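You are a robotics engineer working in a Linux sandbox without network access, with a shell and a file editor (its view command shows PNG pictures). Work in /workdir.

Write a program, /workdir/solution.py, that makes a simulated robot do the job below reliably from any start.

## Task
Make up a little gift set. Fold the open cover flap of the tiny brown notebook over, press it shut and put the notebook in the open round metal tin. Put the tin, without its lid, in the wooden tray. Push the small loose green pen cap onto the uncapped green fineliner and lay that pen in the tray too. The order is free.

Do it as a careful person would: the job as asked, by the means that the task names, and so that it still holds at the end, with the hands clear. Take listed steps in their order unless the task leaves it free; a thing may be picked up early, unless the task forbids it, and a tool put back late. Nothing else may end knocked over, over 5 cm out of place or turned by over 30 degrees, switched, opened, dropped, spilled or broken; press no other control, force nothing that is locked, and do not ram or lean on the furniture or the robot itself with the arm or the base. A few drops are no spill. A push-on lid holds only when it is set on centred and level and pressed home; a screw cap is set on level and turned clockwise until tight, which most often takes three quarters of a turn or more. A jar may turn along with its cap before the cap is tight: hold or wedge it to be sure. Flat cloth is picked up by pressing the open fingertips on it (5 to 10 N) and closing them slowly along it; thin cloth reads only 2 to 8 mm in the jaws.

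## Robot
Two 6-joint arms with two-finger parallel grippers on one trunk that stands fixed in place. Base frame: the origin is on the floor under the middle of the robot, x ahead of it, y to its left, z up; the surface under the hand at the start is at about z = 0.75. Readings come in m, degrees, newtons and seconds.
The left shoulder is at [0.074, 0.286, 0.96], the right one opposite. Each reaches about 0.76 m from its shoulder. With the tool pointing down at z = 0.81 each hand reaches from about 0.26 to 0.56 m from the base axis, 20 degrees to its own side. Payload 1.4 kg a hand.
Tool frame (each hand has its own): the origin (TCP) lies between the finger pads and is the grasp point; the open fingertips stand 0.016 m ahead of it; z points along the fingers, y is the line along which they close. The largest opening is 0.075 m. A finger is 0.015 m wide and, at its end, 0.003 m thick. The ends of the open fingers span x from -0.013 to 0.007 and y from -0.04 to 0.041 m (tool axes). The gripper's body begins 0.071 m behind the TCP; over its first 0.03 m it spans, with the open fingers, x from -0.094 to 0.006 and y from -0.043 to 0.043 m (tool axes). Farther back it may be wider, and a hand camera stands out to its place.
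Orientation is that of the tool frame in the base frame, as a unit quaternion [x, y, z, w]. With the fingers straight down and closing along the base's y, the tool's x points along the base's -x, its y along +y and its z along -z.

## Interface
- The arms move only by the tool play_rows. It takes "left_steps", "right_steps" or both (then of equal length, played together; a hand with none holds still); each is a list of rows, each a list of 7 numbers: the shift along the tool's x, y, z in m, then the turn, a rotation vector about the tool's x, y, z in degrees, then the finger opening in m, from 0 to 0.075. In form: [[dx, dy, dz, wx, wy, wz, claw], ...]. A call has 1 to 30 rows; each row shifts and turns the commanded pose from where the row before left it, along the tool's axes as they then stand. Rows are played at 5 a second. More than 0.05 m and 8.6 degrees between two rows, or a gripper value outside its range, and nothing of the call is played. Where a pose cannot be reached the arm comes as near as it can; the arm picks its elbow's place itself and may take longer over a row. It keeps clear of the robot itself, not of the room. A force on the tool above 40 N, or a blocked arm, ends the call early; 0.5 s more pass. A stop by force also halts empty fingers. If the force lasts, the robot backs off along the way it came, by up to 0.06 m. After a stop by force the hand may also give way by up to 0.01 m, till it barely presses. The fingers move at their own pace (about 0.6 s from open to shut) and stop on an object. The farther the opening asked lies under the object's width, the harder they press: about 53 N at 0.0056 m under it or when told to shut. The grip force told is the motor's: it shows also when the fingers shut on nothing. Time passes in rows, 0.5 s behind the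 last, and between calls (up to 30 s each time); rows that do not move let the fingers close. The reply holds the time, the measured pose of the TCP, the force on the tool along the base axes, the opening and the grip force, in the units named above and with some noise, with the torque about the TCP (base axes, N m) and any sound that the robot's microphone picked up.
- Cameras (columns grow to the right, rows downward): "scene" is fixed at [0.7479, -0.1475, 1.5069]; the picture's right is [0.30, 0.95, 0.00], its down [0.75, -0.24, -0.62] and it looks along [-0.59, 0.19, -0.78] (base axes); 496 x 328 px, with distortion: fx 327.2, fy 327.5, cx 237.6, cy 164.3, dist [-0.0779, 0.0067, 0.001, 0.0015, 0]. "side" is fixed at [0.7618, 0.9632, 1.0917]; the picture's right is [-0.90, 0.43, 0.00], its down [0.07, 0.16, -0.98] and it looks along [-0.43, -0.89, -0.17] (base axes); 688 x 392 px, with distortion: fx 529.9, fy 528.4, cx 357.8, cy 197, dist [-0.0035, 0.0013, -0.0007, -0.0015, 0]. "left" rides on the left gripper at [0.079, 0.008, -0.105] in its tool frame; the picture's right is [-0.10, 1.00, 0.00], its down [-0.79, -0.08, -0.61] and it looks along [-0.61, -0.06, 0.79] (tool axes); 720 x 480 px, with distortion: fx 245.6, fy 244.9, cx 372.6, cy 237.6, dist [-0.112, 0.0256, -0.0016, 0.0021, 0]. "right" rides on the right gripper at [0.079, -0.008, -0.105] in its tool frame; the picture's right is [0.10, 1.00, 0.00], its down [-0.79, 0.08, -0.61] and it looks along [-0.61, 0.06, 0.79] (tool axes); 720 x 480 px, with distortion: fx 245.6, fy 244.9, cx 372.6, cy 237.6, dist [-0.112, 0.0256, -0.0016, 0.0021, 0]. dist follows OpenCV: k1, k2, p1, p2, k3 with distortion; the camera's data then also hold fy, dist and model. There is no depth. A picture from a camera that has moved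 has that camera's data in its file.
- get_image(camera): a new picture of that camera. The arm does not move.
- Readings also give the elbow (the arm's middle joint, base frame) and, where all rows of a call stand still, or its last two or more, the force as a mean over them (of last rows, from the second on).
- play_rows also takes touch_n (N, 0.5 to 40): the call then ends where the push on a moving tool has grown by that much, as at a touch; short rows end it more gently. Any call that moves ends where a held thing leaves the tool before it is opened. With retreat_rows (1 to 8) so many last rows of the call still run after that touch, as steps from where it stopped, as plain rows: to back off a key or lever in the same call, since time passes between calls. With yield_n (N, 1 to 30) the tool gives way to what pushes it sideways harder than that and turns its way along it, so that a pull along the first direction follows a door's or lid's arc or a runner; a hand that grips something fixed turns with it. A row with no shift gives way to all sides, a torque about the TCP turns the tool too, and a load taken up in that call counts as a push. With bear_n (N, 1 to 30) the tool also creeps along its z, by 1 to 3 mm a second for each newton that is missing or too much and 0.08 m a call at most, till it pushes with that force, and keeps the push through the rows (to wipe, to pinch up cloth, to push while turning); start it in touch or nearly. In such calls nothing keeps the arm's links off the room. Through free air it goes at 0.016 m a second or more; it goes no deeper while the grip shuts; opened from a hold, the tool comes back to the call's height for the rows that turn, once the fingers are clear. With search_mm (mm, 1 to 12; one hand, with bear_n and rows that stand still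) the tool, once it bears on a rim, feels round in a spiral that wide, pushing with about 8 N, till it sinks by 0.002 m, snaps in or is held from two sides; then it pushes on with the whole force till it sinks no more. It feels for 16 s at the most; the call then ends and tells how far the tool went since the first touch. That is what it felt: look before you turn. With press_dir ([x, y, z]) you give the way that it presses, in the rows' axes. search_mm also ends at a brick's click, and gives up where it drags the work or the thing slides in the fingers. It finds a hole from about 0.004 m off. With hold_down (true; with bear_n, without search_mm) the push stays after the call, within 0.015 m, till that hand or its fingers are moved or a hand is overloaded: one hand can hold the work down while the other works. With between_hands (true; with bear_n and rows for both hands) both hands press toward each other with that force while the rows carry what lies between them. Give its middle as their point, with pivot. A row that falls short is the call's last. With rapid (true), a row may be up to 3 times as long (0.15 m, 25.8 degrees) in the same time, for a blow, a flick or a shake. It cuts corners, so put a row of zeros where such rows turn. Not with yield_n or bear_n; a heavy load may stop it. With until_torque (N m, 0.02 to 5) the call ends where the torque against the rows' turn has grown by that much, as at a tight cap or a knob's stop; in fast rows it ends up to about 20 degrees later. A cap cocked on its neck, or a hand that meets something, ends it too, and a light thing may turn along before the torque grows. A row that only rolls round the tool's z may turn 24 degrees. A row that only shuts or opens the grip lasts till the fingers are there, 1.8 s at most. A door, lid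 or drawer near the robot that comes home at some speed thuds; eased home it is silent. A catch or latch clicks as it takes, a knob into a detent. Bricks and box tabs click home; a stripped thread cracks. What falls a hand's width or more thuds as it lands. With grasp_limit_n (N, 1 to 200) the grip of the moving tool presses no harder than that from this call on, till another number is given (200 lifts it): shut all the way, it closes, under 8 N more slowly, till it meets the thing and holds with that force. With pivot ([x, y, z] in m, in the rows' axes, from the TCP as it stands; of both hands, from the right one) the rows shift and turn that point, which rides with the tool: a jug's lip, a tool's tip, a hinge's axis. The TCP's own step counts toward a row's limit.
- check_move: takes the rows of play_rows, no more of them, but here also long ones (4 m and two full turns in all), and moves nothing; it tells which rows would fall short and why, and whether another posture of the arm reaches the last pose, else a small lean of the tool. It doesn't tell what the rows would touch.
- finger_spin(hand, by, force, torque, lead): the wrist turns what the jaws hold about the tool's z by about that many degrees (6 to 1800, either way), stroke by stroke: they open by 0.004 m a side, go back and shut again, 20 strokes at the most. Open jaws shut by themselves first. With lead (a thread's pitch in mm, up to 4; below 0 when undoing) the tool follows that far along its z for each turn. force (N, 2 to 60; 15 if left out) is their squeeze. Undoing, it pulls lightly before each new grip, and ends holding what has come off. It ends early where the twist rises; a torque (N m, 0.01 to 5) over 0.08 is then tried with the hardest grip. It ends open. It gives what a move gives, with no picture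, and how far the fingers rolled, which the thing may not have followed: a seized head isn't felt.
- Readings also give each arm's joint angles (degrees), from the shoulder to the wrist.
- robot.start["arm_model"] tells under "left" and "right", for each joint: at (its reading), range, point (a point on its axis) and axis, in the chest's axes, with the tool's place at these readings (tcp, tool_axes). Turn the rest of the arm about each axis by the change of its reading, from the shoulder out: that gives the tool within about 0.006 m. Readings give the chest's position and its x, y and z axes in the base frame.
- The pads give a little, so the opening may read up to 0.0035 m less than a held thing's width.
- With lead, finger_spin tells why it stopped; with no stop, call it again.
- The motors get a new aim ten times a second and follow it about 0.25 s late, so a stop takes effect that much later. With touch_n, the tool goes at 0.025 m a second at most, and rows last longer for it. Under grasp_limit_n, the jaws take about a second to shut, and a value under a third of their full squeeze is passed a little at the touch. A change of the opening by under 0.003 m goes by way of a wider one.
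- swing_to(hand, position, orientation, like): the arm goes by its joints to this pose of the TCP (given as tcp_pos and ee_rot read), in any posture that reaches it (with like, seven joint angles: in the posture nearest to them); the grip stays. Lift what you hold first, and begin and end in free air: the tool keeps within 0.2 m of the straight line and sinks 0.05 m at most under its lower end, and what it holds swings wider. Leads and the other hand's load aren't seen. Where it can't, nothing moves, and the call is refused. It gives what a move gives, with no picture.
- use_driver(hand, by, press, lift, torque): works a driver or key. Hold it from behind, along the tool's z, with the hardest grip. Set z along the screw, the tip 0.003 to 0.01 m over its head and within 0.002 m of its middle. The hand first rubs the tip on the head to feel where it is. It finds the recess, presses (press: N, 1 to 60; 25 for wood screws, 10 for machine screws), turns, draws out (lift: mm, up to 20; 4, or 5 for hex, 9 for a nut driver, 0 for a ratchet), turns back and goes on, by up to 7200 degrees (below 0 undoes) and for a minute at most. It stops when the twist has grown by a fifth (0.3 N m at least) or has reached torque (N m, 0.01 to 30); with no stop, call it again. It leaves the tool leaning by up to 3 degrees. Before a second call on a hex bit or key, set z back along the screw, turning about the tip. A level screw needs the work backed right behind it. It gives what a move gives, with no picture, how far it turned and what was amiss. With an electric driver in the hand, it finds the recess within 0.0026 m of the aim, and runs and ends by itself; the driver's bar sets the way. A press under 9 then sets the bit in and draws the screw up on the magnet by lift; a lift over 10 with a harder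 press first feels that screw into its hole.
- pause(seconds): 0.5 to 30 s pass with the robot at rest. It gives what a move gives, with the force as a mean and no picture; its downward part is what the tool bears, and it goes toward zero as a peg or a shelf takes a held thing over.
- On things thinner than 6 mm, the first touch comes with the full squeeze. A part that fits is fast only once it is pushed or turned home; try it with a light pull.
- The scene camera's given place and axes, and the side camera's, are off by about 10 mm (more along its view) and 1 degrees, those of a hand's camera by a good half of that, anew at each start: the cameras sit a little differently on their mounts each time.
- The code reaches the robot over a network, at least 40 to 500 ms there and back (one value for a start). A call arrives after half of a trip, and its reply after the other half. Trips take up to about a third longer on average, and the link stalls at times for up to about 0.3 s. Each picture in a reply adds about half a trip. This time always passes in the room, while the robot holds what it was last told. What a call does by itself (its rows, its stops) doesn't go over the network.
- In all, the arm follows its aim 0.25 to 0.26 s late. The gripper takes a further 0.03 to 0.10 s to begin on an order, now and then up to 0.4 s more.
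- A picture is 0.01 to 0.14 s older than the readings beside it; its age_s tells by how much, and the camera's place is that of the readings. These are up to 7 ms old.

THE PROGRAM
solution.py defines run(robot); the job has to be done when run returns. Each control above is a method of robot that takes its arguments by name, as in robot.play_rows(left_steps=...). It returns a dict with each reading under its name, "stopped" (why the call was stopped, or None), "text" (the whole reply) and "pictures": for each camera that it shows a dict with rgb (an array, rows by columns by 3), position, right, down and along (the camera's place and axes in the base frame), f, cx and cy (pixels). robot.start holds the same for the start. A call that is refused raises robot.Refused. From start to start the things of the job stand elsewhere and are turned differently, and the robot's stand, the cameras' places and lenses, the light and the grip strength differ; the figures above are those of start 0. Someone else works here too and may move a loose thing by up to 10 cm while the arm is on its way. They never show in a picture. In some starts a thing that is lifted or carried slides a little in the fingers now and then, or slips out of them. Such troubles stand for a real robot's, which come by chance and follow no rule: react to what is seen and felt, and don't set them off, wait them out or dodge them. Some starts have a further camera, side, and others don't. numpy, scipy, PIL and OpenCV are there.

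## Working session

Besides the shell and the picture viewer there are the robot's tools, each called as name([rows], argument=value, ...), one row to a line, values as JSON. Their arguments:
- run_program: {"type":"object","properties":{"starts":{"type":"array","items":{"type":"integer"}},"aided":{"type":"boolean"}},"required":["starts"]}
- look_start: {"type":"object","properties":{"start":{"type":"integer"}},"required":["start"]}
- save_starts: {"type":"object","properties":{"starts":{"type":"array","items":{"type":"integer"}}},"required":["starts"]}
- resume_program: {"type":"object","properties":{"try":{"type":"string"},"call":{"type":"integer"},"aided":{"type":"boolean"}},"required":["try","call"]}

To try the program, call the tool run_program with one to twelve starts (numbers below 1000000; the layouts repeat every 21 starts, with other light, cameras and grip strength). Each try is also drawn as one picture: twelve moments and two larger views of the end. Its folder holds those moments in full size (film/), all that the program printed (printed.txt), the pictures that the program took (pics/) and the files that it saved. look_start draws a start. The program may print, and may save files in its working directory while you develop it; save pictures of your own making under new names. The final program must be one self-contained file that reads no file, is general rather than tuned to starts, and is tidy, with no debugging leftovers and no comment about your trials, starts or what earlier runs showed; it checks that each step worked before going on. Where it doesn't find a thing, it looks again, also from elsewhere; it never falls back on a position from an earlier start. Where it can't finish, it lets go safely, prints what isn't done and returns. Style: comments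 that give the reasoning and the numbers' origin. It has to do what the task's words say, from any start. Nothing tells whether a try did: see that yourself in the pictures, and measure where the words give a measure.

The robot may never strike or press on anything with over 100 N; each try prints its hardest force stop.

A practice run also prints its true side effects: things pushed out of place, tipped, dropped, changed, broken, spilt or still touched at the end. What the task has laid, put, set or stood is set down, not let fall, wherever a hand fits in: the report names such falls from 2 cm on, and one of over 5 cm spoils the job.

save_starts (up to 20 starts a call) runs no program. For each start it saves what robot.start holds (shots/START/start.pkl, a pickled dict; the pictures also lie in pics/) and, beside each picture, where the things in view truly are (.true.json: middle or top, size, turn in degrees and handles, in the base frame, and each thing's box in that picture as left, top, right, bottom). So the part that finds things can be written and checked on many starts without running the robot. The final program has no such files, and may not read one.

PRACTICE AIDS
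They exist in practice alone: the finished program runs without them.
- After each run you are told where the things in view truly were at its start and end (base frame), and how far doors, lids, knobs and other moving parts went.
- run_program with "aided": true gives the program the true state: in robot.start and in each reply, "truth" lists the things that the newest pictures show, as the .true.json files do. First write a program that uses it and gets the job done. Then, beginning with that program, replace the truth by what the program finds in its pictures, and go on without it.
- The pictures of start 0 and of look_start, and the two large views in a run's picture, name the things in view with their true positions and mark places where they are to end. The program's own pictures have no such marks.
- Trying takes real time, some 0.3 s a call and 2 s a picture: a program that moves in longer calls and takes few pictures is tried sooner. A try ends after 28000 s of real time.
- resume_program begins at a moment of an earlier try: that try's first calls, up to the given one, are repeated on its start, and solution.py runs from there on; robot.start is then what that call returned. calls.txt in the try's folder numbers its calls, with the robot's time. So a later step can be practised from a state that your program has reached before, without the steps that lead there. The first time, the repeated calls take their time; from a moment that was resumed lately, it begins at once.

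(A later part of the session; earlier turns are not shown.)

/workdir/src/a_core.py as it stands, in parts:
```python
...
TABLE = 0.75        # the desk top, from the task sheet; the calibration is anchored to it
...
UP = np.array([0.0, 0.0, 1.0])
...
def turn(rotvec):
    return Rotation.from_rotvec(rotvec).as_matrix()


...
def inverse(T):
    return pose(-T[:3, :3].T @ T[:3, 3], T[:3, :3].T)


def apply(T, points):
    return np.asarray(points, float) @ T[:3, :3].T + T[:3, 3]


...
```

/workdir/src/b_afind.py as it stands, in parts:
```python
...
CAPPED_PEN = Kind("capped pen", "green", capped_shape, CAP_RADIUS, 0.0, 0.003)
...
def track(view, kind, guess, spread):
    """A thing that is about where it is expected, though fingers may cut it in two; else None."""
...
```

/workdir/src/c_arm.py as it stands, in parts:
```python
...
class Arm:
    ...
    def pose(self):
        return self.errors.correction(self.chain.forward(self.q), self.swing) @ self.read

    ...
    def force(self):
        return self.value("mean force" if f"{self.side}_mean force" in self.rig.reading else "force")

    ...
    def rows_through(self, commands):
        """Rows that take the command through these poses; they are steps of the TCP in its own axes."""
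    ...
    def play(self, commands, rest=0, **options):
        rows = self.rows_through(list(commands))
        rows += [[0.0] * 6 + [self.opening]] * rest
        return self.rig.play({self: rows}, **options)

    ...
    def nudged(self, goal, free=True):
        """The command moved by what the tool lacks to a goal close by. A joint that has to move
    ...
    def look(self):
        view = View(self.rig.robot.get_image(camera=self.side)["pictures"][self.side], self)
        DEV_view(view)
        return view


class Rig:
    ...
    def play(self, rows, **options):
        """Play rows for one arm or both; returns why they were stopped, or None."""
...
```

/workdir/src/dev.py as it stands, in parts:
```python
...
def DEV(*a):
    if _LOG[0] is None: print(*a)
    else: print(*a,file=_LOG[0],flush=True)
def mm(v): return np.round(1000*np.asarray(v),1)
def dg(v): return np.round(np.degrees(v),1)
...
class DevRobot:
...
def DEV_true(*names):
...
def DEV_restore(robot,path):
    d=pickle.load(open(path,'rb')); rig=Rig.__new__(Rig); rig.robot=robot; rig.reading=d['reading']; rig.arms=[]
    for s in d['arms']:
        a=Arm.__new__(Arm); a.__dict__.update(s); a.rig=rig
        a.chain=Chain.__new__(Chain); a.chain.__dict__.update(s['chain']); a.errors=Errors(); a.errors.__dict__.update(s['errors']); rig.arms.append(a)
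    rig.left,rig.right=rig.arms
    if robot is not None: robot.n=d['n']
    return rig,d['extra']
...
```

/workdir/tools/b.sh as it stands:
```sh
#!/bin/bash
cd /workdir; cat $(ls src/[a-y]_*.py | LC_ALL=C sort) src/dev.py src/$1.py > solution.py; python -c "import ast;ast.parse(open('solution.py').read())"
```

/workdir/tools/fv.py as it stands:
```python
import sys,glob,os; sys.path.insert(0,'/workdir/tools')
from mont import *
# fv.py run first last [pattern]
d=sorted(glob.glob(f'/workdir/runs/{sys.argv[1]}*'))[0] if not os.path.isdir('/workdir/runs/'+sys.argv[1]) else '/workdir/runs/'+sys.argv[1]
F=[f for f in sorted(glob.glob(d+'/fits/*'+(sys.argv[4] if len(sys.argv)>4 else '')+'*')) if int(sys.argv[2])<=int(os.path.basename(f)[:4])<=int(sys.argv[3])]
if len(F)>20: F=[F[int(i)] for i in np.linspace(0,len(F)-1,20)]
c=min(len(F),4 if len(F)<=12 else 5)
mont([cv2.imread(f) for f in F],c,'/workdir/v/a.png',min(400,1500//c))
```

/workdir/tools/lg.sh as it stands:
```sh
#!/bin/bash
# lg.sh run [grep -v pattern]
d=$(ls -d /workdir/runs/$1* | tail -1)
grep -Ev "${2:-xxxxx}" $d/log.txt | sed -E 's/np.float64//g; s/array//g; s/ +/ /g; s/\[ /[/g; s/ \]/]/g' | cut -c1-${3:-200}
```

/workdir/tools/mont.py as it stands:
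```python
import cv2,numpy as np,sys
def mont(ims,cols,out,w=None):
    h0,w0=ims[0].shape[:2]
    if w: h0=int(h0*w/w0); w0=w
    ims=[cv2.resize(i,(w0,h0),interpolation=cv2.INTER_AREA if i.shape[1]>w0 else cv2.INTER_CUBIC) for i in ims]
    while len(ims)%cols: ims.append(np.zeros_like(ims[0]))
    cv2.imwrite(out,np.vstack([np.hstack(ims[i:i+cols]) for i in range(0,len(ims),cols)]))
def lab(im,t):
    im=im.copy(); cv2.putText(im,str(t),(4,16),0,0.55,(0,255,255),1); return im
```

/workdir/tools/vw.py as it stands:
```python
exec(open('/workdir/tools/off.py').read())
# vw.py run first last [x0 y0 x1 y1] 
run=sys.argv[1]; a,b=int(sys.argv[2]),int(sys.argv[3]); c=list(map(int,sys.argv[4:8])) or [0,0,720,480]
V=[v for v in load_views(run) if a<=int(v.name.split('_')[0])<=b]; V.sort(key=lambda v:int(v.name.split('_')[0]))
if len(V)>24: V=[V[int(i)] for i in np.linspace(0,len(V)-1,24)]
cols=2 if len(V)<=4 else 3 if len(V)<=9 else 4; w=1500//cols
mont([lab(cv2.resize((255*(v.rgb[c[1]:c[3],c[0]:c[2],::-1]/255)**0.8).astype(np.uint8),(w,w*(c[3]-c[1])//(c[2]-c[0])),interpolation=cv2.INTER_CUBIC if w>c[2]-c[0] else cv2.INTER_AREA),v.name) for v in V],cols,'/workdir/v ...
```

resume_program(try="006_start7", call=44, aided=true)

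```text
start 7: the program ran to its end; ended at 136 s after 87 calls; force stops 0; side effects: fineliner green is still touched; fineliner green/cap is still touched; picture: runs/013_start7/film.png
truly, at the start (base frame, m): tiny notebook cover middle [0.42, -0.113, 0.764], turned to 131.4 degrees (shut 0.0, open 180.0); tiny notebook middle [0.42, -0.084, 0.753], turned -90.0 degrees; round tin middle [0.549, -0.014, 0.764], turned -150.0 degrees; wooden display tray middle [0.561, 0.164, 0.759], turned -85.0 degrees; fineliner pen middle [0.319, 0.13, 0.755], turned -90.0 degrees; eighth tiny notebook leaf middle [0.42, -0.084, 0.756], turned to 0.0 degrees (shut 0.0, open 180.0); pen cap middle [0.391, 0.191, 0.756], turned -45.0 degrees; tiny notebook charm middle [0.451, -0.106, 0.755], turned to 0.0 degrees (shut -70.0, open 70.0); pen cap middle [0.625, -0.206, 0.756], turned -123.0 degrees; pen cap middle [0.628, -0.225, 0.756], turned -134.0 degrees; fineliner pen middle [0.634, -0.247, 0.755], turned 45.0 degrees; pen cap middle [0.633, -0.266, 0.756], turned -150.0 degrees; twelfth tiny sketchbook leaf middle [0.605, -0.337, 0.759], turned to 6.8 degrees (shut 0.0, open 180.0); tiny sketchbook middle [0.605, -0.336, 0.753], turned -89.0 degrees; thirteenth tiny sketchbook leaf middle [0.605, -0.36, 0.769], turned to 111.0 degrees (shut 0.0, open 180.0); art brush middle [0.68, 0.2, 0.755], turned -90.0 degrees
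truly, at the end (base frame, m): tiny notebook cover middle [0.42, -0.113, 0.764], turned to 131.4 degrees (shut 0.0, open 180.0); tiny notebook middle [0.42, -0.084, 0.753], turned -90.0 degrees; round tin middle [0.549, -0.014, 0.764], turned -150.0 degrees; wooden display tray middle [0.561, 0.164, 0.759], turned -85.0 degrees; fineliner pen middle [0.409, 0.056, 0.794], turned -46.0 degrees; pen cap middle [0.366, 0.018, 0.791], turned -46.0 degrees; eighth tiny notebook leaf middle [0.42, -0.084, 0.756], turned to 0.0 degrees (shut 0.0, open 180.0); seventh tiny notebook leaf middle [0.42, -0.084, 0.755], turned to 0.0 degrees (shut 0.0, open 180.0); fifth tiny notebook leaf middle [0.42, -0.084, 0.754], turned to 0.0 degrees (shut 0.0, open 180.0); third tiny notebook leaf middle [0.42, -0.084, 0.753], turned to 0.0 degrees (shut 0.0, open 180.0); second tiny notebook leaf middle [0.42, -0.084, 0.753], turned to 0.0 degrees (shut 0.0, open 180.0); tiny notebook charm middle [0.451, -0.106, 0.755], turned to 0.0 degrees (shut -70.0, open 70.0); art brush middle [0.68, 0.2, 0.755], turned -90.0 degrees; paint dish middle [0.715, 0.05, 0.757], turned -90.0 degrees; paint dish middle [0.727, 0.112, 0.757], turned -90.0 degrees; pen cap middle [0.625, -0.206, 0.756], turned -123.0 degrees
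truly, parts that move: tiny notebook cover turns from 0 (shut) to 180 (open) degrees: 131.4 at the start, 131.4 to 131.4 on the way, 131.4 at the end; eighth tiny notebook leaf turns from 0 (shut) to 180 (open) degrees: 0 at the start, 0 to 0 on the way, 0 at the end; tiny notebook charm turns from -70 (shut) to 70 (open) degrees: 0 at the start, 0 to 0 on the way, 0 at the end; twelfth tiny sketchbook leaf turns from 0 (shut) to 180 (open) degrees: 6.8 at the start, 6.8 to 6.8 on the way, 6.8 at the end; thirteenth tiny sketchbook leaf turns from 0 (shut) to 180 (open) degrees: 111 at the start, 111 to 111 on the way, 111 at the end; tiny sketchbook cover turns from 0 (shut) to 180 (open) degrees: 126.2 at the start, 126.2 to 126.2 on the way, 126.2 at the end; eleventh tiny sketchbook leaf turns from 0 (shut) to 180 (open) degrees: 4.7 at the start, 4.7 to 4.7 on the way, 4.7 at the end; sixth tiny notebook leaf turns from 0 (shut) to 180 (open) degrees: 0 at the start, 0 to 0 on the way, 0 at the end
```

```bash
cd /workdir && tools/lg.sh 013 'lower|nudge' | sed "s/, 'foot_top_z.*//"; python tools/fv.py 013 0 999
```

```text
pen [283.1 123.7 758.1] 0.9236079153244363
pen [283.6 124.1 760.] 0.9520980319346454
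[59 75.5] gripped right p [324.1 122.9 755.1] lag [1.9 0.7 9.6] F [0.7 0.3 2.8] w 8.3 54.0
[60 76.9] lifted right p [323.9 122.8 787.7] err [0.2 0.1 -2.3] [-0.1 0.1 -0.] lag [-2.2 -1.8 -9.6] F [5.8 8.6 -1.4] w 8.3 54.5
 TRUE fineliner pen {'centre': [0.319, 0.131, 0.787], 'yaw': -90.0, 'tilt': 90
 TRUE pen cap {'centre': [0.391, 0.191, 0.756], 'yaw': -45.0, 'tilt': 90
 fit[61] right pen [283.2 124.9 796.3] yaw 177.7 tilt [1.7 0.1] par 0.0 sc 0.94 0.99
H [40.7 0.6 -8.6]
cap [412.3 186.1 755.6] 0.9039634146341463
cap [412.7 186.7 756.7] 0.9108204518430439
[74 95.6] gripped left p [401.4 174.3 751.2] lag [-0.9 -1. 8.2] F [-4.4 1. 5.2] w 9.2 54.2
[75 97.0] lifted left p [399.8 175.3 790.8] err [-0.6 0.4 0.8] [-0. -0.2 0.] lag [-3.7 2.3 -4.6] F [0.2 0.2 -2.4] w 9.2 53.7
 TRUE fineliner pen {'centre': [0.426, -0.019, 0.785], 'yaw': -49.0, 'tilt': 89
 TRUE pen cap {'centre': [0.389, 0.193, 0.797], 'yaw': -44.0, 'tilt': 89
 fit[76] left cap [411.8 188.5 799.9] yaw -134.6 tilt [-1.6 0.2] par 0.0 sc 0.86 0.73
H [17.8 -1.2 -9.]
 TRUE fineliner pen {'centre': [0.399, 0.042, 0.792], 'yaw': -48.0, 'tilt': 90
 TRUE pen cap {'centre': [0.322, -0.021, 0.795], 'yaw': -48.0, 'tilt': 89
 fit[81] left pen [373. 1.8 795.1] yaw -139.7 tilt [-0.8 -29.9] par 0.0 sc 0.88 0.25
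 fit[81] right pen [373.1 -0.8 797.1] yaw -139.8 tilt [0.2 -29.9] par 0.0 sc 0.92 0.86
H pen [38.9 -0.6 -3.5] [0.2 -0.1]
 fit[81] left cap [335.8 -22.8 798.6] yaw -141.6 tilt [0.7 41.5] par 0.0 sc 0.78 0.75
 fit[81] right cap [335.7 -25. 797.4] yaw -141.4 tilt [1. 42.6] par 0.0 sc 0.88 0.34
H cap [15.4 -0.7 -6.9] [-1. -1.6]
81 measured [45.9 -5.1 0.] [-2.1 0.4] FL [0. -4.3 1.3] FR [-5.5 0.3 0.] lead [-0.5 1.7 -4.] pen [-3.5 0.9 -0.7]
 TRUE fineliner pen {'centre': [0.399, 0.042, 0.792], 'yaw': -48.0, 'tilt': 90
 TRUE pen cap {'centre': [0.335, -0.016, 0.792], 'yaw': -46.0, 'tilt': 91
 fit[85] left pen [373.3 2.3 795.5] yaw -140.1 tilt [0.1 -29.9] par 0.0 sc 0.86 0.24
 fit[85] right pen [372.8 0.4 795.3] yaw -140.4 tilt [-0.5 -29.9] par 0.0 sc 0.92 0.86
H pen [38.7 -0.8 -3.4] [0.3 -0.5]
 fit[85] left cap [349. -17.9 796.3] yaw -141.2 tilt [-1.3 42.9] par 0.0 sc 0.78 0.76
 fit[85] right cap [347.9 -19.3 792.6] yaw -139.4 tilt [-0.6 45.6] par 0.0 sc 0.85 0.35
H cap [15.8 -0.5 -6.7] [-2. -1.2]
85 measured [33.1 0.6 0.] [-0.1 -1.5] FL [-0.6 -6.4 1.1] FR [-5.2 1.4 -0.9] lead [-1.4 1.8 -3.] pen [-3.7 0.9 -0.9]
 TRUE fineliner pen {'centre': [0.399, 0.042, 0.792], 'yaw': -48.0, 'tilt': 90
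 TRUE pen cap {'centre': [0.334, -0.016, 0.792], 'yaw': -46.0, 'tilt': 90
 fit[92] left pen [373.1 1.7 794.7] yaw -139.7 tilt [-0.4 -29.9] par 0.0 sc 0.87 0.24
 fit[92] right pen [372.7 -0.2 796.1] yaw -140.2 tilt [-0.2 -29.9] par 0.0 sc 0.92 0.87
H pen [38.9 -0.8 -3.3] [0. -0.1]
 fit[92] left cap [347.6 -17.9 795.9] yaw -139.4 tilt [-0.5 42.7] par 0.0 sc 0.79 0.76
 fit[92] right cap [347.1 -19.7 793.6] yaw -139.7 tilt [0.1 45.6] par 0.0 sc 0.86 0.35
H cap [15.8 -0.7 -6.2] [-1.5 -1.6]
92 measured [33.6 -0.2 -0.5] [-0.2 0.8] FL [0.3 1.6 0.3] FR [-5.2 0.5 -0.3] lead [2.5 1.7 1.1] pen [-3.4 0.8 -0.8]
CHECKPOINT station call 92 t 109.7
92 push [33.6 -0.2 -0.5] [-0.2 0.8] FL [0.3 1.6 0.3] FR [-5.2 0.5 -0.3] lead [2.5 1.7 1.1] pen [-3.4 0.8 -0.8]
93 push [32.7 0.4 1.] [-0.1 0.1] FL [0.7 2. 0.3] FR [-4.2 1.2 -1.8] lead [-0.8 -0.1 -0.9] pen [-3.4 0.8 -0.8]
94 push [31.6 0.4 0.] [-0.1 -0.1] FL [2. 2. 0.1] FR [-5.1 0.4 -0.1] lead [-2.1 -0.8 -1.2] pen [-3.4 0.8 -0.8]
95 push [28.6 -1. -2.] [-0. -0.1] FL [-0.2 -2.3 -0.7] FR [-4. 0. -0.8] lead [-1. 2.2 0.4] pen [-3.4 0.8 -0.8]
 TRUE fineliner pen {'centre': [0.399, 0.042, 0.792], 'yaw': -48.0, 'tilt': 90
 TRUE pen cap {'centre': [0.338, -0.01, 0.792], 'yaw': -46.0, 'tilt': 91
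97 push [26.7 -0.1 -1.] [0.1 -0.1] FL [0. -0.4 -1.4] FR [-4.4 0.7 -0.6] lead [-1. 3.4 2.8] pen [-3.4 0.8 -0.8]
98 push [24.1 0.5 -0.7] [0. 0.2] FL [0.6 2.5 -2.] FR [-4.2 0.7 -0.8] lead [-1.2 1.7 3.5] pen [-3.3 0.7 -0.8]
99 push [21.5 0.1 0.1] [-0. -0.3] FL [1.1 4.9 -2.8] FR [-4.5 0.7 -0.3] lead [-1.2 1.3 3.2] pen [-3.3 0.7 -0.8]
100 push [18.2 -0.7 -1.7] [0.1 -0.1] FL [1.2 1.1 -1.6] FR [-4. 0.8 -0.8] lead [-0.5 3.2 4.4] pen [-3.3 0.7 -0.8]
 TRUE fineliner pen {'centre': [0.399, 0.043, 0.793], 'yaw': -48.0, 'tilt': 90
 TRUE pen cap {'centre': [0.347, -0.004, 0.793], 'yaw': -46.0, 'tilt': 90
102 push [15.7 0.3 -0.3] [-0.1 0.3] FL [1.4 3.7 -1.7] FR [-3.5 1.5 0.2] lead [-0.4 1.8 4.] pen [-3.5 0.7 -0.9]
103 push [13.8 0.2 0.5] [0. 0.] FL [0.6 -0.8 -1.] FR [-4.4 1.3 -0.5] lead [-1.7 1.3 3.7] pen [-3.5 0.7 -0.9]
104 push [13.5 0.4 0.6] [-0. 0.1] FL [1.3 2.7 -1.6] FR [-5.5 0.8 0.] lead [-3.6 0.8 3.5] pen [-3.8 0.7 -0.9]
105 push [11.3 0. 0.1] [-0.3 0.2] FL [1.3 1.7 -1.2] FR [-3.3 0.8 0.5] lead [-3.1 1.2 3.8] pen [-4.7 0.6 -1.2]
 TRUE fineliner pen {'centre': [0.4, 0.043, 0.792], 'yaw': -48.0, 'tilt': 91
 TRUE pen cap {'centre': [0.354, 0.002, 0.793], 'yaw': -46.0, 'tilt': 91
107 push [7.8 -0.1 0.3] [-0.1 0.2] FL [0.8 4.3 -2.1] FR [-4. 0.6 -0.6] lead [-2.1 1.2 3.6] pen [-4.7 0.7 -1.2]
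108 push [4.7 0.3 -0.1] [0.1 -0.2] FL [1.5 3.5 -2.] FR [-4.6 1. -0.6] lead [-1.7 1.1 4.] pen [-4.6 0.6 -1.1]
109 push [2.9 0.2 -0.1] [-0.1 -0.2] FL [1.7 1.3 -2.2] FR [-2.9 1. -1.4] lead [-2.4 1.1 4.3] pen [-4.7 0.7 -1.2]
110 push [2.9 0.1 -0.2] [-0.4 0.3] FL [-0.3 0.5 -3.5] FR [-2.8 -0.2 -1.6] lead [-3.9 1. 4.8] pen [-5.6 0.9 -1.5]
 TRUE fineliner pen {'centre': [0.401, 0.044, 0.792], 'yaw': -47.0, 'tilt': 91
 TRUE pen cap {'centre': [0.358, 0.006, 0.792], 'yaw': -46.0, 'tilt': 90
112 push [2.7 0.2 -0.] [-0.4 0.3] FL [0.7 -1.1 -0.5] FR [-4.5 0.1 -0.3] lead [-5.8 0.9 5.] pen [-6.1 0.9 -1.7]
113 push [2.3 -0.1 -0.3] [-0.4 0.4] FL [1. -0.2 -1.3] FR [-4.2 1.6 -0.3] lead [-7.3 1. 5.1] pen [-6.6 1.1 -1.7]
114 push [2.1 0.1 0.1] [-0.5 0.6] FL [1.6 -3.7 0.4] FR [-3.6 -0.1 -0.6] lead [-9.1 1.7 5.1] pen [-7.2 0.4 -1.9]
115 push [2. 0.2 0.3] [-0.7 0.5] FL [2.2 -0.3 -1.5] FR [-3.9 0.9 -0.5] lead [-11. 1.5 5.] pen [-7.7 0.5 -2.]
 TRUE fineliner pen {'centre': [0.403, 0.046, 0.792], 'yaw': -47.0, 'tilt': 92
 TRUE pen cap {'centre': [0.36, 0.009, 0.792], 'yaw': -46.0, 'tilt': 91
117 push [1.6 0.2 -0.1] [-0.5 0.5] FL [1.2 2. -0.2] FR [-4.4 0.5 -0.6] lead [-12.7 1.7 4.8] pen [-8. 0.3 -1.6]
118 push [1.5 0.3 0.] [-0.6 0.5] FL [2.9 1.7 -0.9] FR [-4.2 1.3 -0.3] lead [-14.7 1.6 4.9] pen [-8.3 0.2 -1.6]
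119 push [1.8 0.3 0.1] [-0.4 0.5] FL [3.1 1.6 -0.1] FR [-3.5 0.7 -0.1] lead [-15.5 2.1 5.3] pen [-10.4 -0.5 -1.9]
120 push [1.3 0.7 0.3] [-0.3 0.4] FL [3.3 1.5 -2.] FR [0.8 0.2 0.1] lead [-17. 2. 5.1] pen [-10.7 -1.2 -1.7]
 TRUE fineliner pen {'centre': [0.404, 0.049, 0.793], 'yaw': -47.0, 'tilt': 92
 TRUE pen cap {'centre': [0.361, 0.012, 0.792], 'yaw': -46.0, 'tilt': 92
122 push [1.3 1.5 0.7] [-0.2 0.4] FL [3.6 -1.1 -0.3] FR [-3.1 0.2 -1.2] lead [-19. 1.5 5.3] pen [-11.2 -2.1 -1.7]
123 push [1.3 1.5 1.1] [-0.5 0.3] FL [3.8 2.7 -0.4] FR [-2. -0. -1.4] lead [-19.8 0.3 5.6] pen [-12.8 -2.3 -2.1]
124 push [0.6 1.2 0.9] [-0.4 0.4] FL [3. 1.3 1.1] FR [-2.4 0.1 -0.4] lead [-20.8 -0.6 5.6] pen [-13.7 -2.4 -2.2]
125 push [0.7 1.5 0.8] [-0.7 0.4] FL [4.1 1.5 -0.3] FR [-2.2 -0.9 -1.3] lead [-21.5 -1.8 6.4] pen [-15.6 -2.6 -2.5]
 TRUE fineliner pen {'centre': [0.408, 0.054, 0.793], 'yaw': -46.0, 'tilt': 94
 TRUE pen cap {'centre': [0.365, 0.016, 0.791], 'yaw': -46.0, 'tilt': 93
127 push [0.7 1.2 0.7] [-0.4 0.4] FL [3.4 -1.5 0.4] FR [-5.2 -0.2 -0.4] lead [-22.9 -2.5 6.3] pen [-16.6 -3. -2.4]
128 push [0.3 1.3 1.] [-0.3 0.4] FL [4.5 -0.2 -0.8] FR [-2.4 0.1 0.2] lead [-24.1 -3.2 6.4] pen [-17.4 -3.5 -2.6]
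129 end [0.5 1.5 0.9] [-0.4 0.6] FL [4.7 0.2 -1.] FR [-3. -0.9 -0.9] lead [-25.3 -4.4 6.3] pen [-18.9 -3.7 -2.4]
CHECKPOINT pushed call 131 t 135.5
```

View /workdir/v/a.png

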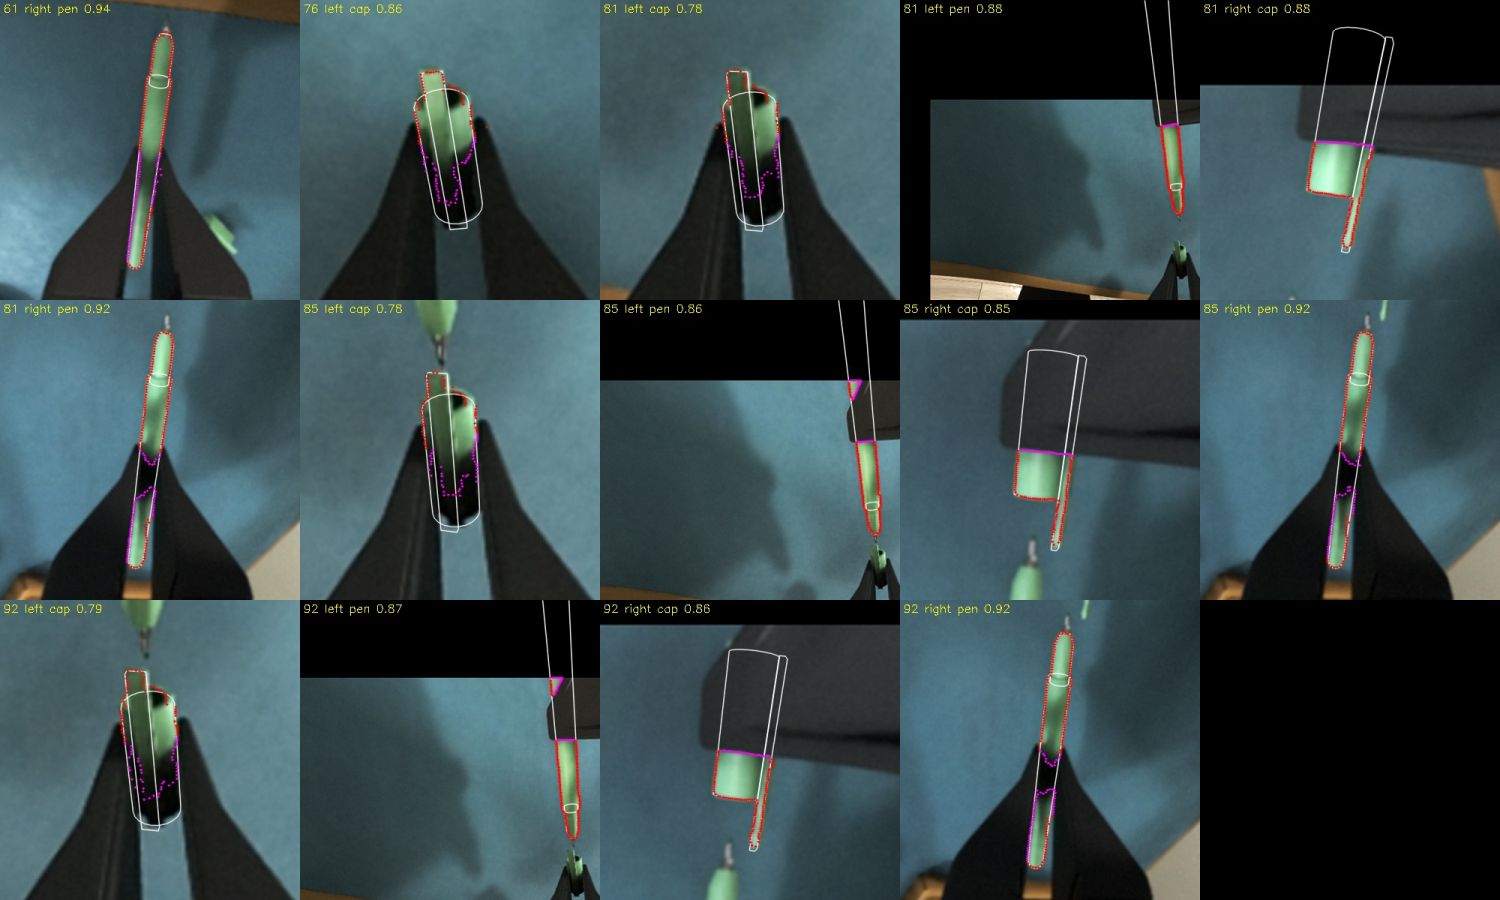

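```bash
cd /workdir && cat > src/e8.py <<'E'
def run(robot):
    robot=DevRobot(robot); rig,(P,H)=DEV_restore(robot,'/workdir/runs/013_start7/ck_pushed.pkl')
    S=pose([0.37,0.0,TABLE+0.045],turn(UP*np.radians(180+40)))
    L,R=rig.left,rig.right
    def rel(tag):
        M=inverse(R.pose@H['right'])@L.pose@H['left']; DEV(robot.n,tag,mm(M[:3,3]),dg(M[1:3,0]),'FL',(L.force@S[:3,:3]).round(1),'FR',(R.force@S[:3,:3]).round(1),'lead',mm((L.command-L.read)[:3,3]@S[:3,:3]),mm((R.command-R.read)[:3,3]@S[:3,:3]),'pen',mm(apply(inverse(S)@R.pose@H['right'],[0,0,0]))); return M
    def step(d):
        gap=rel('step')[0,3]+d
        gR=S@pose([-gap/2,0,0],turn([np.radians(-30),0,0]))@inverse(H['right']); gL=S@pose([gap/2,0,0],turn([np.radians(30),0,0]))@inverse(H['left'])
        rig.play({a:a.rows_through([a.nudged(g,False)]) for a,g in ((L,gL),(R,gR))})
    def see():
        v=R.look(); p,c=DEV_true('fineliner pen','pen cap'); DEV('DIST',mm(np.linalg.norm(np.subtract(p['centre'],c['centre']))))
        track(v,CAPPED_PEN,R.pose@H['right']@pose(R=turn([np.radians(75),0,0])),[.004,.004,.004,.3,.05,.05])
    see()
    for i in range(16):
        step(-0.008)
        if i%4==3: see()
    for i in range(30):
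        step(0.008)
        if i%5==4: see()
    rel('end')
E
tools/b.sh e8
```

```text
(no output)
```

resume_program(try="013_start7", call=131, aided=true)

```text
start 7: the program ran to its end; ended at 177 s after 57 calls; force stops 0; side effects: fineliner green is still touched; fineliner green/cap is still touched; picture: runs/014_start7/film.png
truly, at the start (base frame, m): tiny notebook cover middle [0.42, -0.113, 0.764], turned to 131.4 degrees (shut 0.0, open 180.0); tiny notebook middle [0.42, -0.084, 0.753], turned -90.0 degrees; round tin middle [0.549, -0.014, 0.764], turned -150.0 degrees; wooden display tray middle [0.561, 0.164, 0.759], turned -85.0 degrees; fineliner pen middle [0.319, 0.13, 0.755], turned -90.0 degrees; eighth tiny notebook leaf middle [0.42, -0.084, 0.756], turned to 0.0 degrees (shut 0.0, open 180.0); pen cap middle [0.391, 0.191, 0.756], turned -45.0 degrees; tiny notebook charm middle [0.451, -0.106, 0.755], turned to 0.0 degrees (shut -70.0, open 70.0); pen cap middle [0.625, -0.206, 0.756], turned -123.0 degrees; pen cap middle [0.628, -0.225, 0.756], turned -134.0 degrees; fineliner pen middle [0.634, -0.247, 0.755], turned 45.0 degrees; pen cap middle [0.633, -0.266, 0.756], turned -150.0 degrees; twelfth tiny sketchbook leaf middle [0.605, -0.337, 0.759], turned to 6.8 degrees (shut 0.0, open 180.0); tiny sketchbook middle [0.605, -0.336, 0.753], turned -89.0 degrees; thirteenth tiny sketchbook leaf middle [0.605, -0.36, 0.769], turned to 111.0 degrees (shut 0.0, open 180.0); art brush middle [0.68, 0.2, 0.755], turned -90.0 degrees
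truly, at the end (base frame, m): tiny notebook cover middle [0.42, -0.113, 0.764], turned to 131.4 degrees (shut 0.0, open 180.0); tiny notebook middle [0.42, -0.084, 0.753], turned -90.0 degrees; round tin middle [0.549, -0.014, 0.764], turned -150.0 degrees; wooden display tray middle [0.561, 0.164, 0.759], turned -85.0 degrees; fineliner pen middle [0.415, 0.051, 0.799], turned -47.0 degrees; pen cap middle [0.332, -0.007, 0.789], turned -46.0 degrees; eighth tiny notebook leaf middle [0.42, -0.084, 0.756], turned to 0.0 degrees (shut 0.0, open 180.0); seventh tiny notebook leaf middle [0.42, -0.084, 0.755], turned to 0.0 degrees (shut 0.0, open 180.0); fifth tiny notebook leaf middle [0.42, -0.084, 0.754], turned to 0.0 degrees (shut 0.0, open 180.0); tiny notebook charm middle [0.451, -0.106, 0.755], turned to 0.0 degrees (shut -70.0, open 70.0); paint dish middle [0.715, 0.05, 0.757], turned -90.0 degrees; art brush middle [0.68, 0.2, 0.755], turned -90.0 degrees; pen cap middle [0.625, -0.206, 0.756], turned -123.0 degrees; paint dish middle [0.727, 0.112, 0.757], turned -90.0 degrees; pen cap middle [0.628, -0.225, 0.756], turned -134.0 degrees; paint dish middle [0.739, 0.174, 0.757], turned -90.0 degrees
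truly, parts that move: tiny notebook cover turns from 0 (shut) to 180 (open) degrees: 131.4 at the start, 131.4 to 131.4 on the way, 131.4 at the end; eighth tiny notebook leaf turns from 0 (shut) to 180 (open) degrees: 0 at the start, 0 to 0 on the way, 0 at the end; tiny notebook charm turns from -70 (shut) to 70 (open) degrees: 0 at the start, 0 to 0 on the way, 0 at the end; twelfth tiny sketchbook leaf turns from 0 (shut) to 180 (open) degrees: 6.8 at the start, 6.8 to 6.8 on the way, 6.8 at the end; thirteenth tiny sketchbook leaf turns from 0 (shut) to 180 (open) degrees: 111 at the start, 111 to 111 on the way, 111 at the end; tiny sketchbook cover turns from 0 (shut) to 180 (open) degrees: 126.2 at the start, 126.2 to 126.2 on the way, 126.2 at the end; eleventh tiny sketchbook leaf turns from 0 (shut) to 180 (open) degrees: 4.7 at the start, 4.7 to 4.7 on the way, 4.7 at the end; seventh tiny notebook leaf turns from 0 (shut) to 180 (open) degrees: 0 at the start, 0 to 0 on the way, 0 at the end
```

```bash
cd /workdir && tools/lg.sh 014 'TRUE' | sed "s/, 'foot_top_z.*//"; python tools/vw.py 014 0 999 350 0 470 130
```

```text
DIST 56.8
 fit[132] right capped pen [378.8 11.2 794.3] yaw -141.3 tilt [-4.5 41.7] par -0.3 sc 0.88 0.6
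132 step [0.5 1.5 0.9] [-0.4 0.6] FL [4.7 0.2 -1.] FR [-3. -0.9 -0.9] lead [-25.3 -4.4 6.3] [14.7 1.6 1.7] pen [-18.9 -3.7 -2.4]
133 step [-2. 0.7 -0.6] [-0.4 1.1] FL [3.8 1. -1.5] FR [-15.1 0.9 -0.6] lead [-20.8 -4.4 7.5] [25. 1.7 0.6] pen [-10.9 -1.1 -0.7]
134 step [-2.5 0.6 -0.] [-1.3 1.5] FL [4.4 0.5 -3.] FR [-13.9 -0.2 -0.2] lead [-22.4 -3.5 8.5] [29.6 1.6 1.] pen [-2.6 -1.5 -1.1]
135 step [-3.2 0.5 0.7] [-1.6 1.1] FL [4.1 1. -3.] FR [-1.6 -1.6 -0.2] lead [-23.6 -3.1 8.8] [34.2 2.2 1.2] pen [-0.8 -1.2 -1.2]
DIST 56.7
 fit[137] right capped pen [366.8 -3.4 796.] yaw -140.7 tilt [-1.4 41.2] par -2.1 sc 0.9 0.63
137 step [-3.3 0.4 0.3] [-1.1 1.2] FL [4.4 -0. -2.] FR [-1.8 -1. -0.7] lead [-27.6 -4.6 8.4] [36.4 1.2 0.5] pen [2.1 0.8 0.1]
138 step [-2.7 1. 0.5] [-1.4 0.9] FL [7.6 2.4 -2.5] FR [-6.4 -0.5 -0.1] lead [-31.2 -6.2 8.] [39. 0.4 -0.2] pen [2.4 1. 0.3]
139 step [-2.9 1.3 0.9] [-1.4 0.8] FL [7.4 3.1 -2.] FR [-4.5 -2.1 -0.4] lead [-35.1 -7.7 7.6] [41.3 0.2 -0.7] pen [2.5 0.5 0.1]
140 step [-2.5 1.5 1.] [-1.2 1.2] FL [8.8 3. -2.8] FR [-12.2 -0.6 0.6] lead [-38.6 -9.1 7.9] [44. 0.1 -0.8] pen [2.2 0.2 -0.4]
DIST 57.4
 fit[142] right capped pen [365.3 -2.9 794.3] yaw -141.5 tilt [-2.2 39.] par -0.4 sc 0.9 0.61
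142 step [-2.3 1.1 1.1] [-1.4 1.2] FL [9.2 -0.9 -1.2] FR [-1. -2.6 0.7] lead [-42.2 -10. 7.9] [46.8 0.1 -0.7] pen [1.8 -0. -0.7]
 call 143 play_rows t 143.7 {'heard': 'snap'}
143 step [-3.7 1.3 1.] [-1.4 1.2] FL [9.6 -1.8 0.2] FR [-10.4 -0.1 0.] lead [-43.7 -12.4 7.4] [50.3 0. -1.8] pen [0.9 1.2 0.2]
144 step [-4.3 1.6 1.4] [-1.1 1.3] FL [9. 4.1 -0.7] FR [-7.9 -1.5 -0.1] lead [-46. -14. 7.1] [54. -0.1 -2.1] pen [1.2 0.2 -0.3]
145 step [-4.5 1. 0.9] [-1. 1.4] FL [9.4 1.1 -1.6] FR [-8. -1.1 1.] lead [-48.4 -15.6 7.] [57.9 -0.1 -2.4] pen [1.3 0.8 -0.4]
DIST 56.0
 fit[147] right capped pen [367.5 -3.9 795.9] yaw -141.1 tilt [-1.7 53.4] par -1.2 sc 0.9 0.6
147 step [-4.7 1.3 1.1] [-1.1 1.2] FL [10.4 1.2 -1.8] FR [-11.4 0.8 -0.3] lead [-50.7 -17.3 6.8] [61.8 -0.2 -2.9] pen [1.3 0.5 -0.2]
148 step [-5.1 1.8 1.5] [-1.3 1.] FL [10.9 2.9 -1.4] FR [-13. -0.6 0.1] lead [-53. -18.9 6.7] [65.7 -1. -3.] pen [1.5 -0.1 -0.6]
149 step [-5.4 1.2 1.8] [-1.1 1.4] FL [10.5 -1.1 -0.1] FR [-0.5 -2.2 0.1] lead [-57.7 -18.3 8.5] [67.2 1.5 -0.2] pen [3.9 -1.9 -3.1]
150 step [-6.1 1. 2.1] [-1.2 1.3] FL [12.7 2.2 -0.1] FR [-3.1 -3. -0.3] lead [-60.8 -20.5 8.6] [70. 0.8 0.7] pen [3.5 0.3 -2.]
DIST 55.3
 fit[152] right capped pen [364.3 -3.5 792.9] yaw -141.5 tilt [-2. 36.4] par -1.0 sc 0.9 0.6
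152 step [-6. 1.3 1.9] [-1. 1.3] FL [11.7 0.9 0.8] FR [-13.1 -1.8 -0.4] lead [-64.4 -21.4 9.3] [73. 1.3 1.9] pen [3.3 -0.6 -2.1]
153 step [-6.7 0.8 1.7] [-0.3 0.6] FL [8.5 -1.7 0.5] FR [0.1 -2.7 0.4] lead [-59.3 -24. 7.8] [71.7 0.6 1.3] pen [1. 1. 0.1]
154 step [-7.6 -0.2 1.3] [0.5 -0.5] FL [8.6 1.2 -0.8] FR [2.8 -3.9 0.3] lead [-57. -24.3 7.] [67.4 0.8 2.] pen [3.9 0.1 -0.3]
155 step [-7.2 -0.2 1.4] [0.9 -1.3] FL [8.6 0.3 -0.1] FR [0.8 -2.4 -0.5] lead [-53.9 -24.5 5.9] [64.2 1.3 2.3] pen [3.7 -0.3 0.2]
156 step [-6.9 -0.5 1.3] [1. -1.6] FL [7.7 0.1 -1.1] FR [1.1 -3.2 -0.1] lead [-51.2 -24.7 4.5] [60.6 1.6 2.5] pen [3.9 -0.1 0.5]
DIST 56.0
 fit[158] right capped pen [364.2 -3.4 796.3] yaw -140.2 tilt [1.6 42.7] par -1.3 sc 0.91 0.62
158 step [-6.5 0.1 1.2] [1.3 -1.8] FL [6.6 1.8 -0.5] FR [-7.3 -1.7 -1.] lead [-49.7 -24. 3.7] [55.9 2.2 3.4] pen [5. -1.5 0.3]
159 step [-6.3 -0.8 0.6] [1.2 -1.3] FL [9.1 1.8 -0.5] FR [-14.9 -0.4 -1.4] lead [-47.7 -23.1 3.1] [51.7 2.6 3.8] pen [4.8 -0.7 0.2]
160 step [-5.8 -0.1 0.7] [1.2 -1.5] FL [8.2 4.3 -0.4] FR [-13.7 -1.3 -0.8] lead [-43.3 -23.6 1.1] [50. 2.8 2.] pen [1.9 -0.1 2.]
161 step [-4.7 -0.3 0.4] [1.2 -1.8] FL [7.3 1.2 0.2] FR [-14.3 -0.3 -0.5] lead [-39.4 -23.2 -0.2] [47.5 3.1 1.5] pen [1.9 -0.2 1.6]
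162 step [-5. -0.6 -0.5] [1.3 -1.4] FL [7.6 0.2 -1.] FR [-16.7 -0.6 -1.5] lead [-38. -20.6 0.4] [43. 4.9 2.6] pen [3.4 -1.9 -0.]
DIST 56.0
 fit[164] right capped pen [364.8 -4.9 797.8] yaw -140.5 tilt [0.8 52.9] par -0.2 sc 0.89 0.59
164 step [-5.2 -0.4 0.4] [1.3 -1.5] FL [6.7 3.4 0.] FR [2.4 -2.4 -1.1] lead [-35.1 -20.6 -0.9] [39.2 5.2 2.3] pen [3.3 -0.5 1.]
165 step [-4.9 -0.8 0.1] [1.3 -1.6] FL [5.9 1.9 -0.4] FR [0.1 -2.2 -0.9] lead [-32.4 -20.1 -1.8] [35.6 5.2 2.2] pen [3. -0.1 1.]
166 step [-4.8 -0. 0.4] [1.3 -1.4] FL [4.7 2.2 0.5] FR [8.5 -4. -0.7] lead [-29.7 -19.5 -2.8] [31.9 5.2 2.] pen [3.1 -1. 1.1]
167 step [-4.4 -0.1 0.3] [1.2 -1.3] FL [4.6 0.6 1.] FR [5.9 -3.7 -1.6] lead [-27. -19.1 -3.8] [28.5 5.7 1.5] pen [2.8 -0.7 1.3]
168 step [-4.3 0. 0.2] [1.1 -1.2] FL [3.5 1.2 0.8] FR [1.2 -1.8 -0.6] lead [-24.2 -18.3 -4.4] [25.1 6.4 1.4] pen [2.6 -1.1 0.9]
DIST 56.0
 fit[170] right capped pen [365.8 -2.9 796.9] yaw -140.7 tilt [0.4 43.4] par -1.0 sc 0.91 0.6
170 step [-4.1 -0.3 0.4] [1.1 -1.2] FL [2.5 4.7 -0.7] FR [4.9 -3.3 -1.7] lead [-21.3 -18. -5.4] [21.6 6.8 1.1] pen [2.5 -0.6 1.]
171 step [-3.8 -0.2 0.] [1. -1.1] FL [1.7 0.4 0.9] FR [3.4 -2.3 -1.2] lead [-18.9 -17.3 -5.6] [17.9 7.2 1.3] pen [2.6 -0.7 0.6]
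172 step [-2.9 0.2 -0.2] [0.9 -1.1] FL [2. 0.2 0.5] FR [-7.6 -0. -0.7] lead [-15.3 -18.2 -7.4] [15.8 6.9 -0.8] pen [0.9 0.4 2.4]
173 step [-3.1 -0. 0.] [0.9 -1.2] FL [1.8 0.3 0.5] FR [5.6 -3. -1.4] lead [-11.7 -18.4 -8.9] [12.7 6.9 -2.] pen [1.2 0.3 2.]
174 step [-3.2 -0.2 -0.1] [1.4 -1.2] FL [1.3 0.3 2.1] FR [7.2 -2.6 -0.9] lead [-8.8 -17.2 -9.7] [8.9 7.7 -2.2] pen [1.9 -0.9 1.3]
DIST 56.0
 fit[176] right capped pen [365.7 -3.1 797.] yaw -141.0 tilt [0.1 39.1] par -0.7 sc 0.9 0.59
176 step [-2.3 -0.3 -0.4] [1.2 -1.4] FL [0.1 0.3 1.6] FR [-4.9 -1.6 0.5] lead [-6.2 -16.8 -10.8] [5.9 7.9 -2.8] pen [1.5 -0.3 1.6]
177 step [-0.6 -0.4 -0.] [1. -1.2] FL [-1.1 1. 2.8] FR [-5.7 -0.1 0.] lead [-5. -15.6 -11.4] [2.2 9. -2.6] pen [1.6 -1.1 0.8]
178 step [0.5 -0.4 -0.] [1.3 -1.1] FL [-2.3 -1.6 3.3] FR [-0.4 -0.6 0.3] lead [-2.9 -14.6 -10.7] [-1. 9.6 -1.2] pen [0.6 -1. -0.6]
179 step [1.3 -1. -0.1] [0.9 -0.9] FL [-1.1 -0.2 0.8] FR [-3.9 -0.6 -0.9] lead [-0.9 -12.8 -10.] [-4.7 10.6 0.3] pen [0.4 -1.2 -1.2]
180 step [2. -0.9 0.1] [1.2 -1.1] FL [-2.7 1.3 2.3] FR [11.4 -3.5 -1.1] lead [2.3 -13. -10.8] [-7.5 10.1 0.2] pen [-0.9 0.3 0.3]
DIST 56.6
 fit[182] right capped pen [368.9 -1.9 796.] yaw -140.9 tilt [-1. 39.8] par -0.6 sc 0.9 0.59
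182 step [2.5 -1.1 -0.1] [1. -0.9] FL [-2.6 1.5 2.] FR [8.4 -2.9 -0.1] lead [6. -13. -11.7] [-9.8 9.5 -0.3] pen [-1.9 0.8 0.8]
183 step [3.2 -1. -0.4] [0.9 -0.9] FL [-3.4 -0.9 2.7] FR [8.5 -2.2 -0.2] lead [9.2 -12.9 -12.4] [-12.3 9. -0.8] pen [-2. 0.7 0.9]
184 step [3.6 -1. -0.4] [0.9 -1.2] FL [-3.6 0. 1.8] FR [11.2 -1.9 0.1] lead [12.5 -12.7 -13.] [-15.3 8.4 -0.9] pen [-2. 0.8 0.8]
 call 185 play_rows t 174.4 {'heard': 'pop'}
185 step [29.7 -6.1 -3.] [-1.3 2.9] FL [-0.1 -0.7 2.5] FR [-5.6 0.9 -0.9] lead [3.4 -9.3 -9.2] [-4.4 4.6 1.1] pen [-15.5 3.8 -3.6]
186 step [45.2 -5.2 -11.9] [-1.6 3.3] FL [-0. -0.8 1.5] FR [4.2 -0.6 1.6] lead [0.2 -3.2 -5.] [0.4 0.9 -5.3] pen [-23.3 4.3 4.2]
 call 187 play_rows t 176.4 {'right hand out of reach, approached as far as the arm can': "row 1 (row 1: the arm can't take that pose from this posture; short by 0.006 m and 2.0 degrees)"}
DIST 101.7
 fit[188] right capped pen [387.3 8.1 799.7] yaw -141.7 tilt [-3.3 38.3] par 12.6 sc 0.52 0.92
188 end [48.9 -7.2 -11.1] [-0.5 2.9] FL [-0.9 -4. 2.] FR [-1.2 0.3 0.1] lead [0.8 2.6 -2.3] [-2.5 -2.7 -9.6] pen [-23. 5.1 4.]
```

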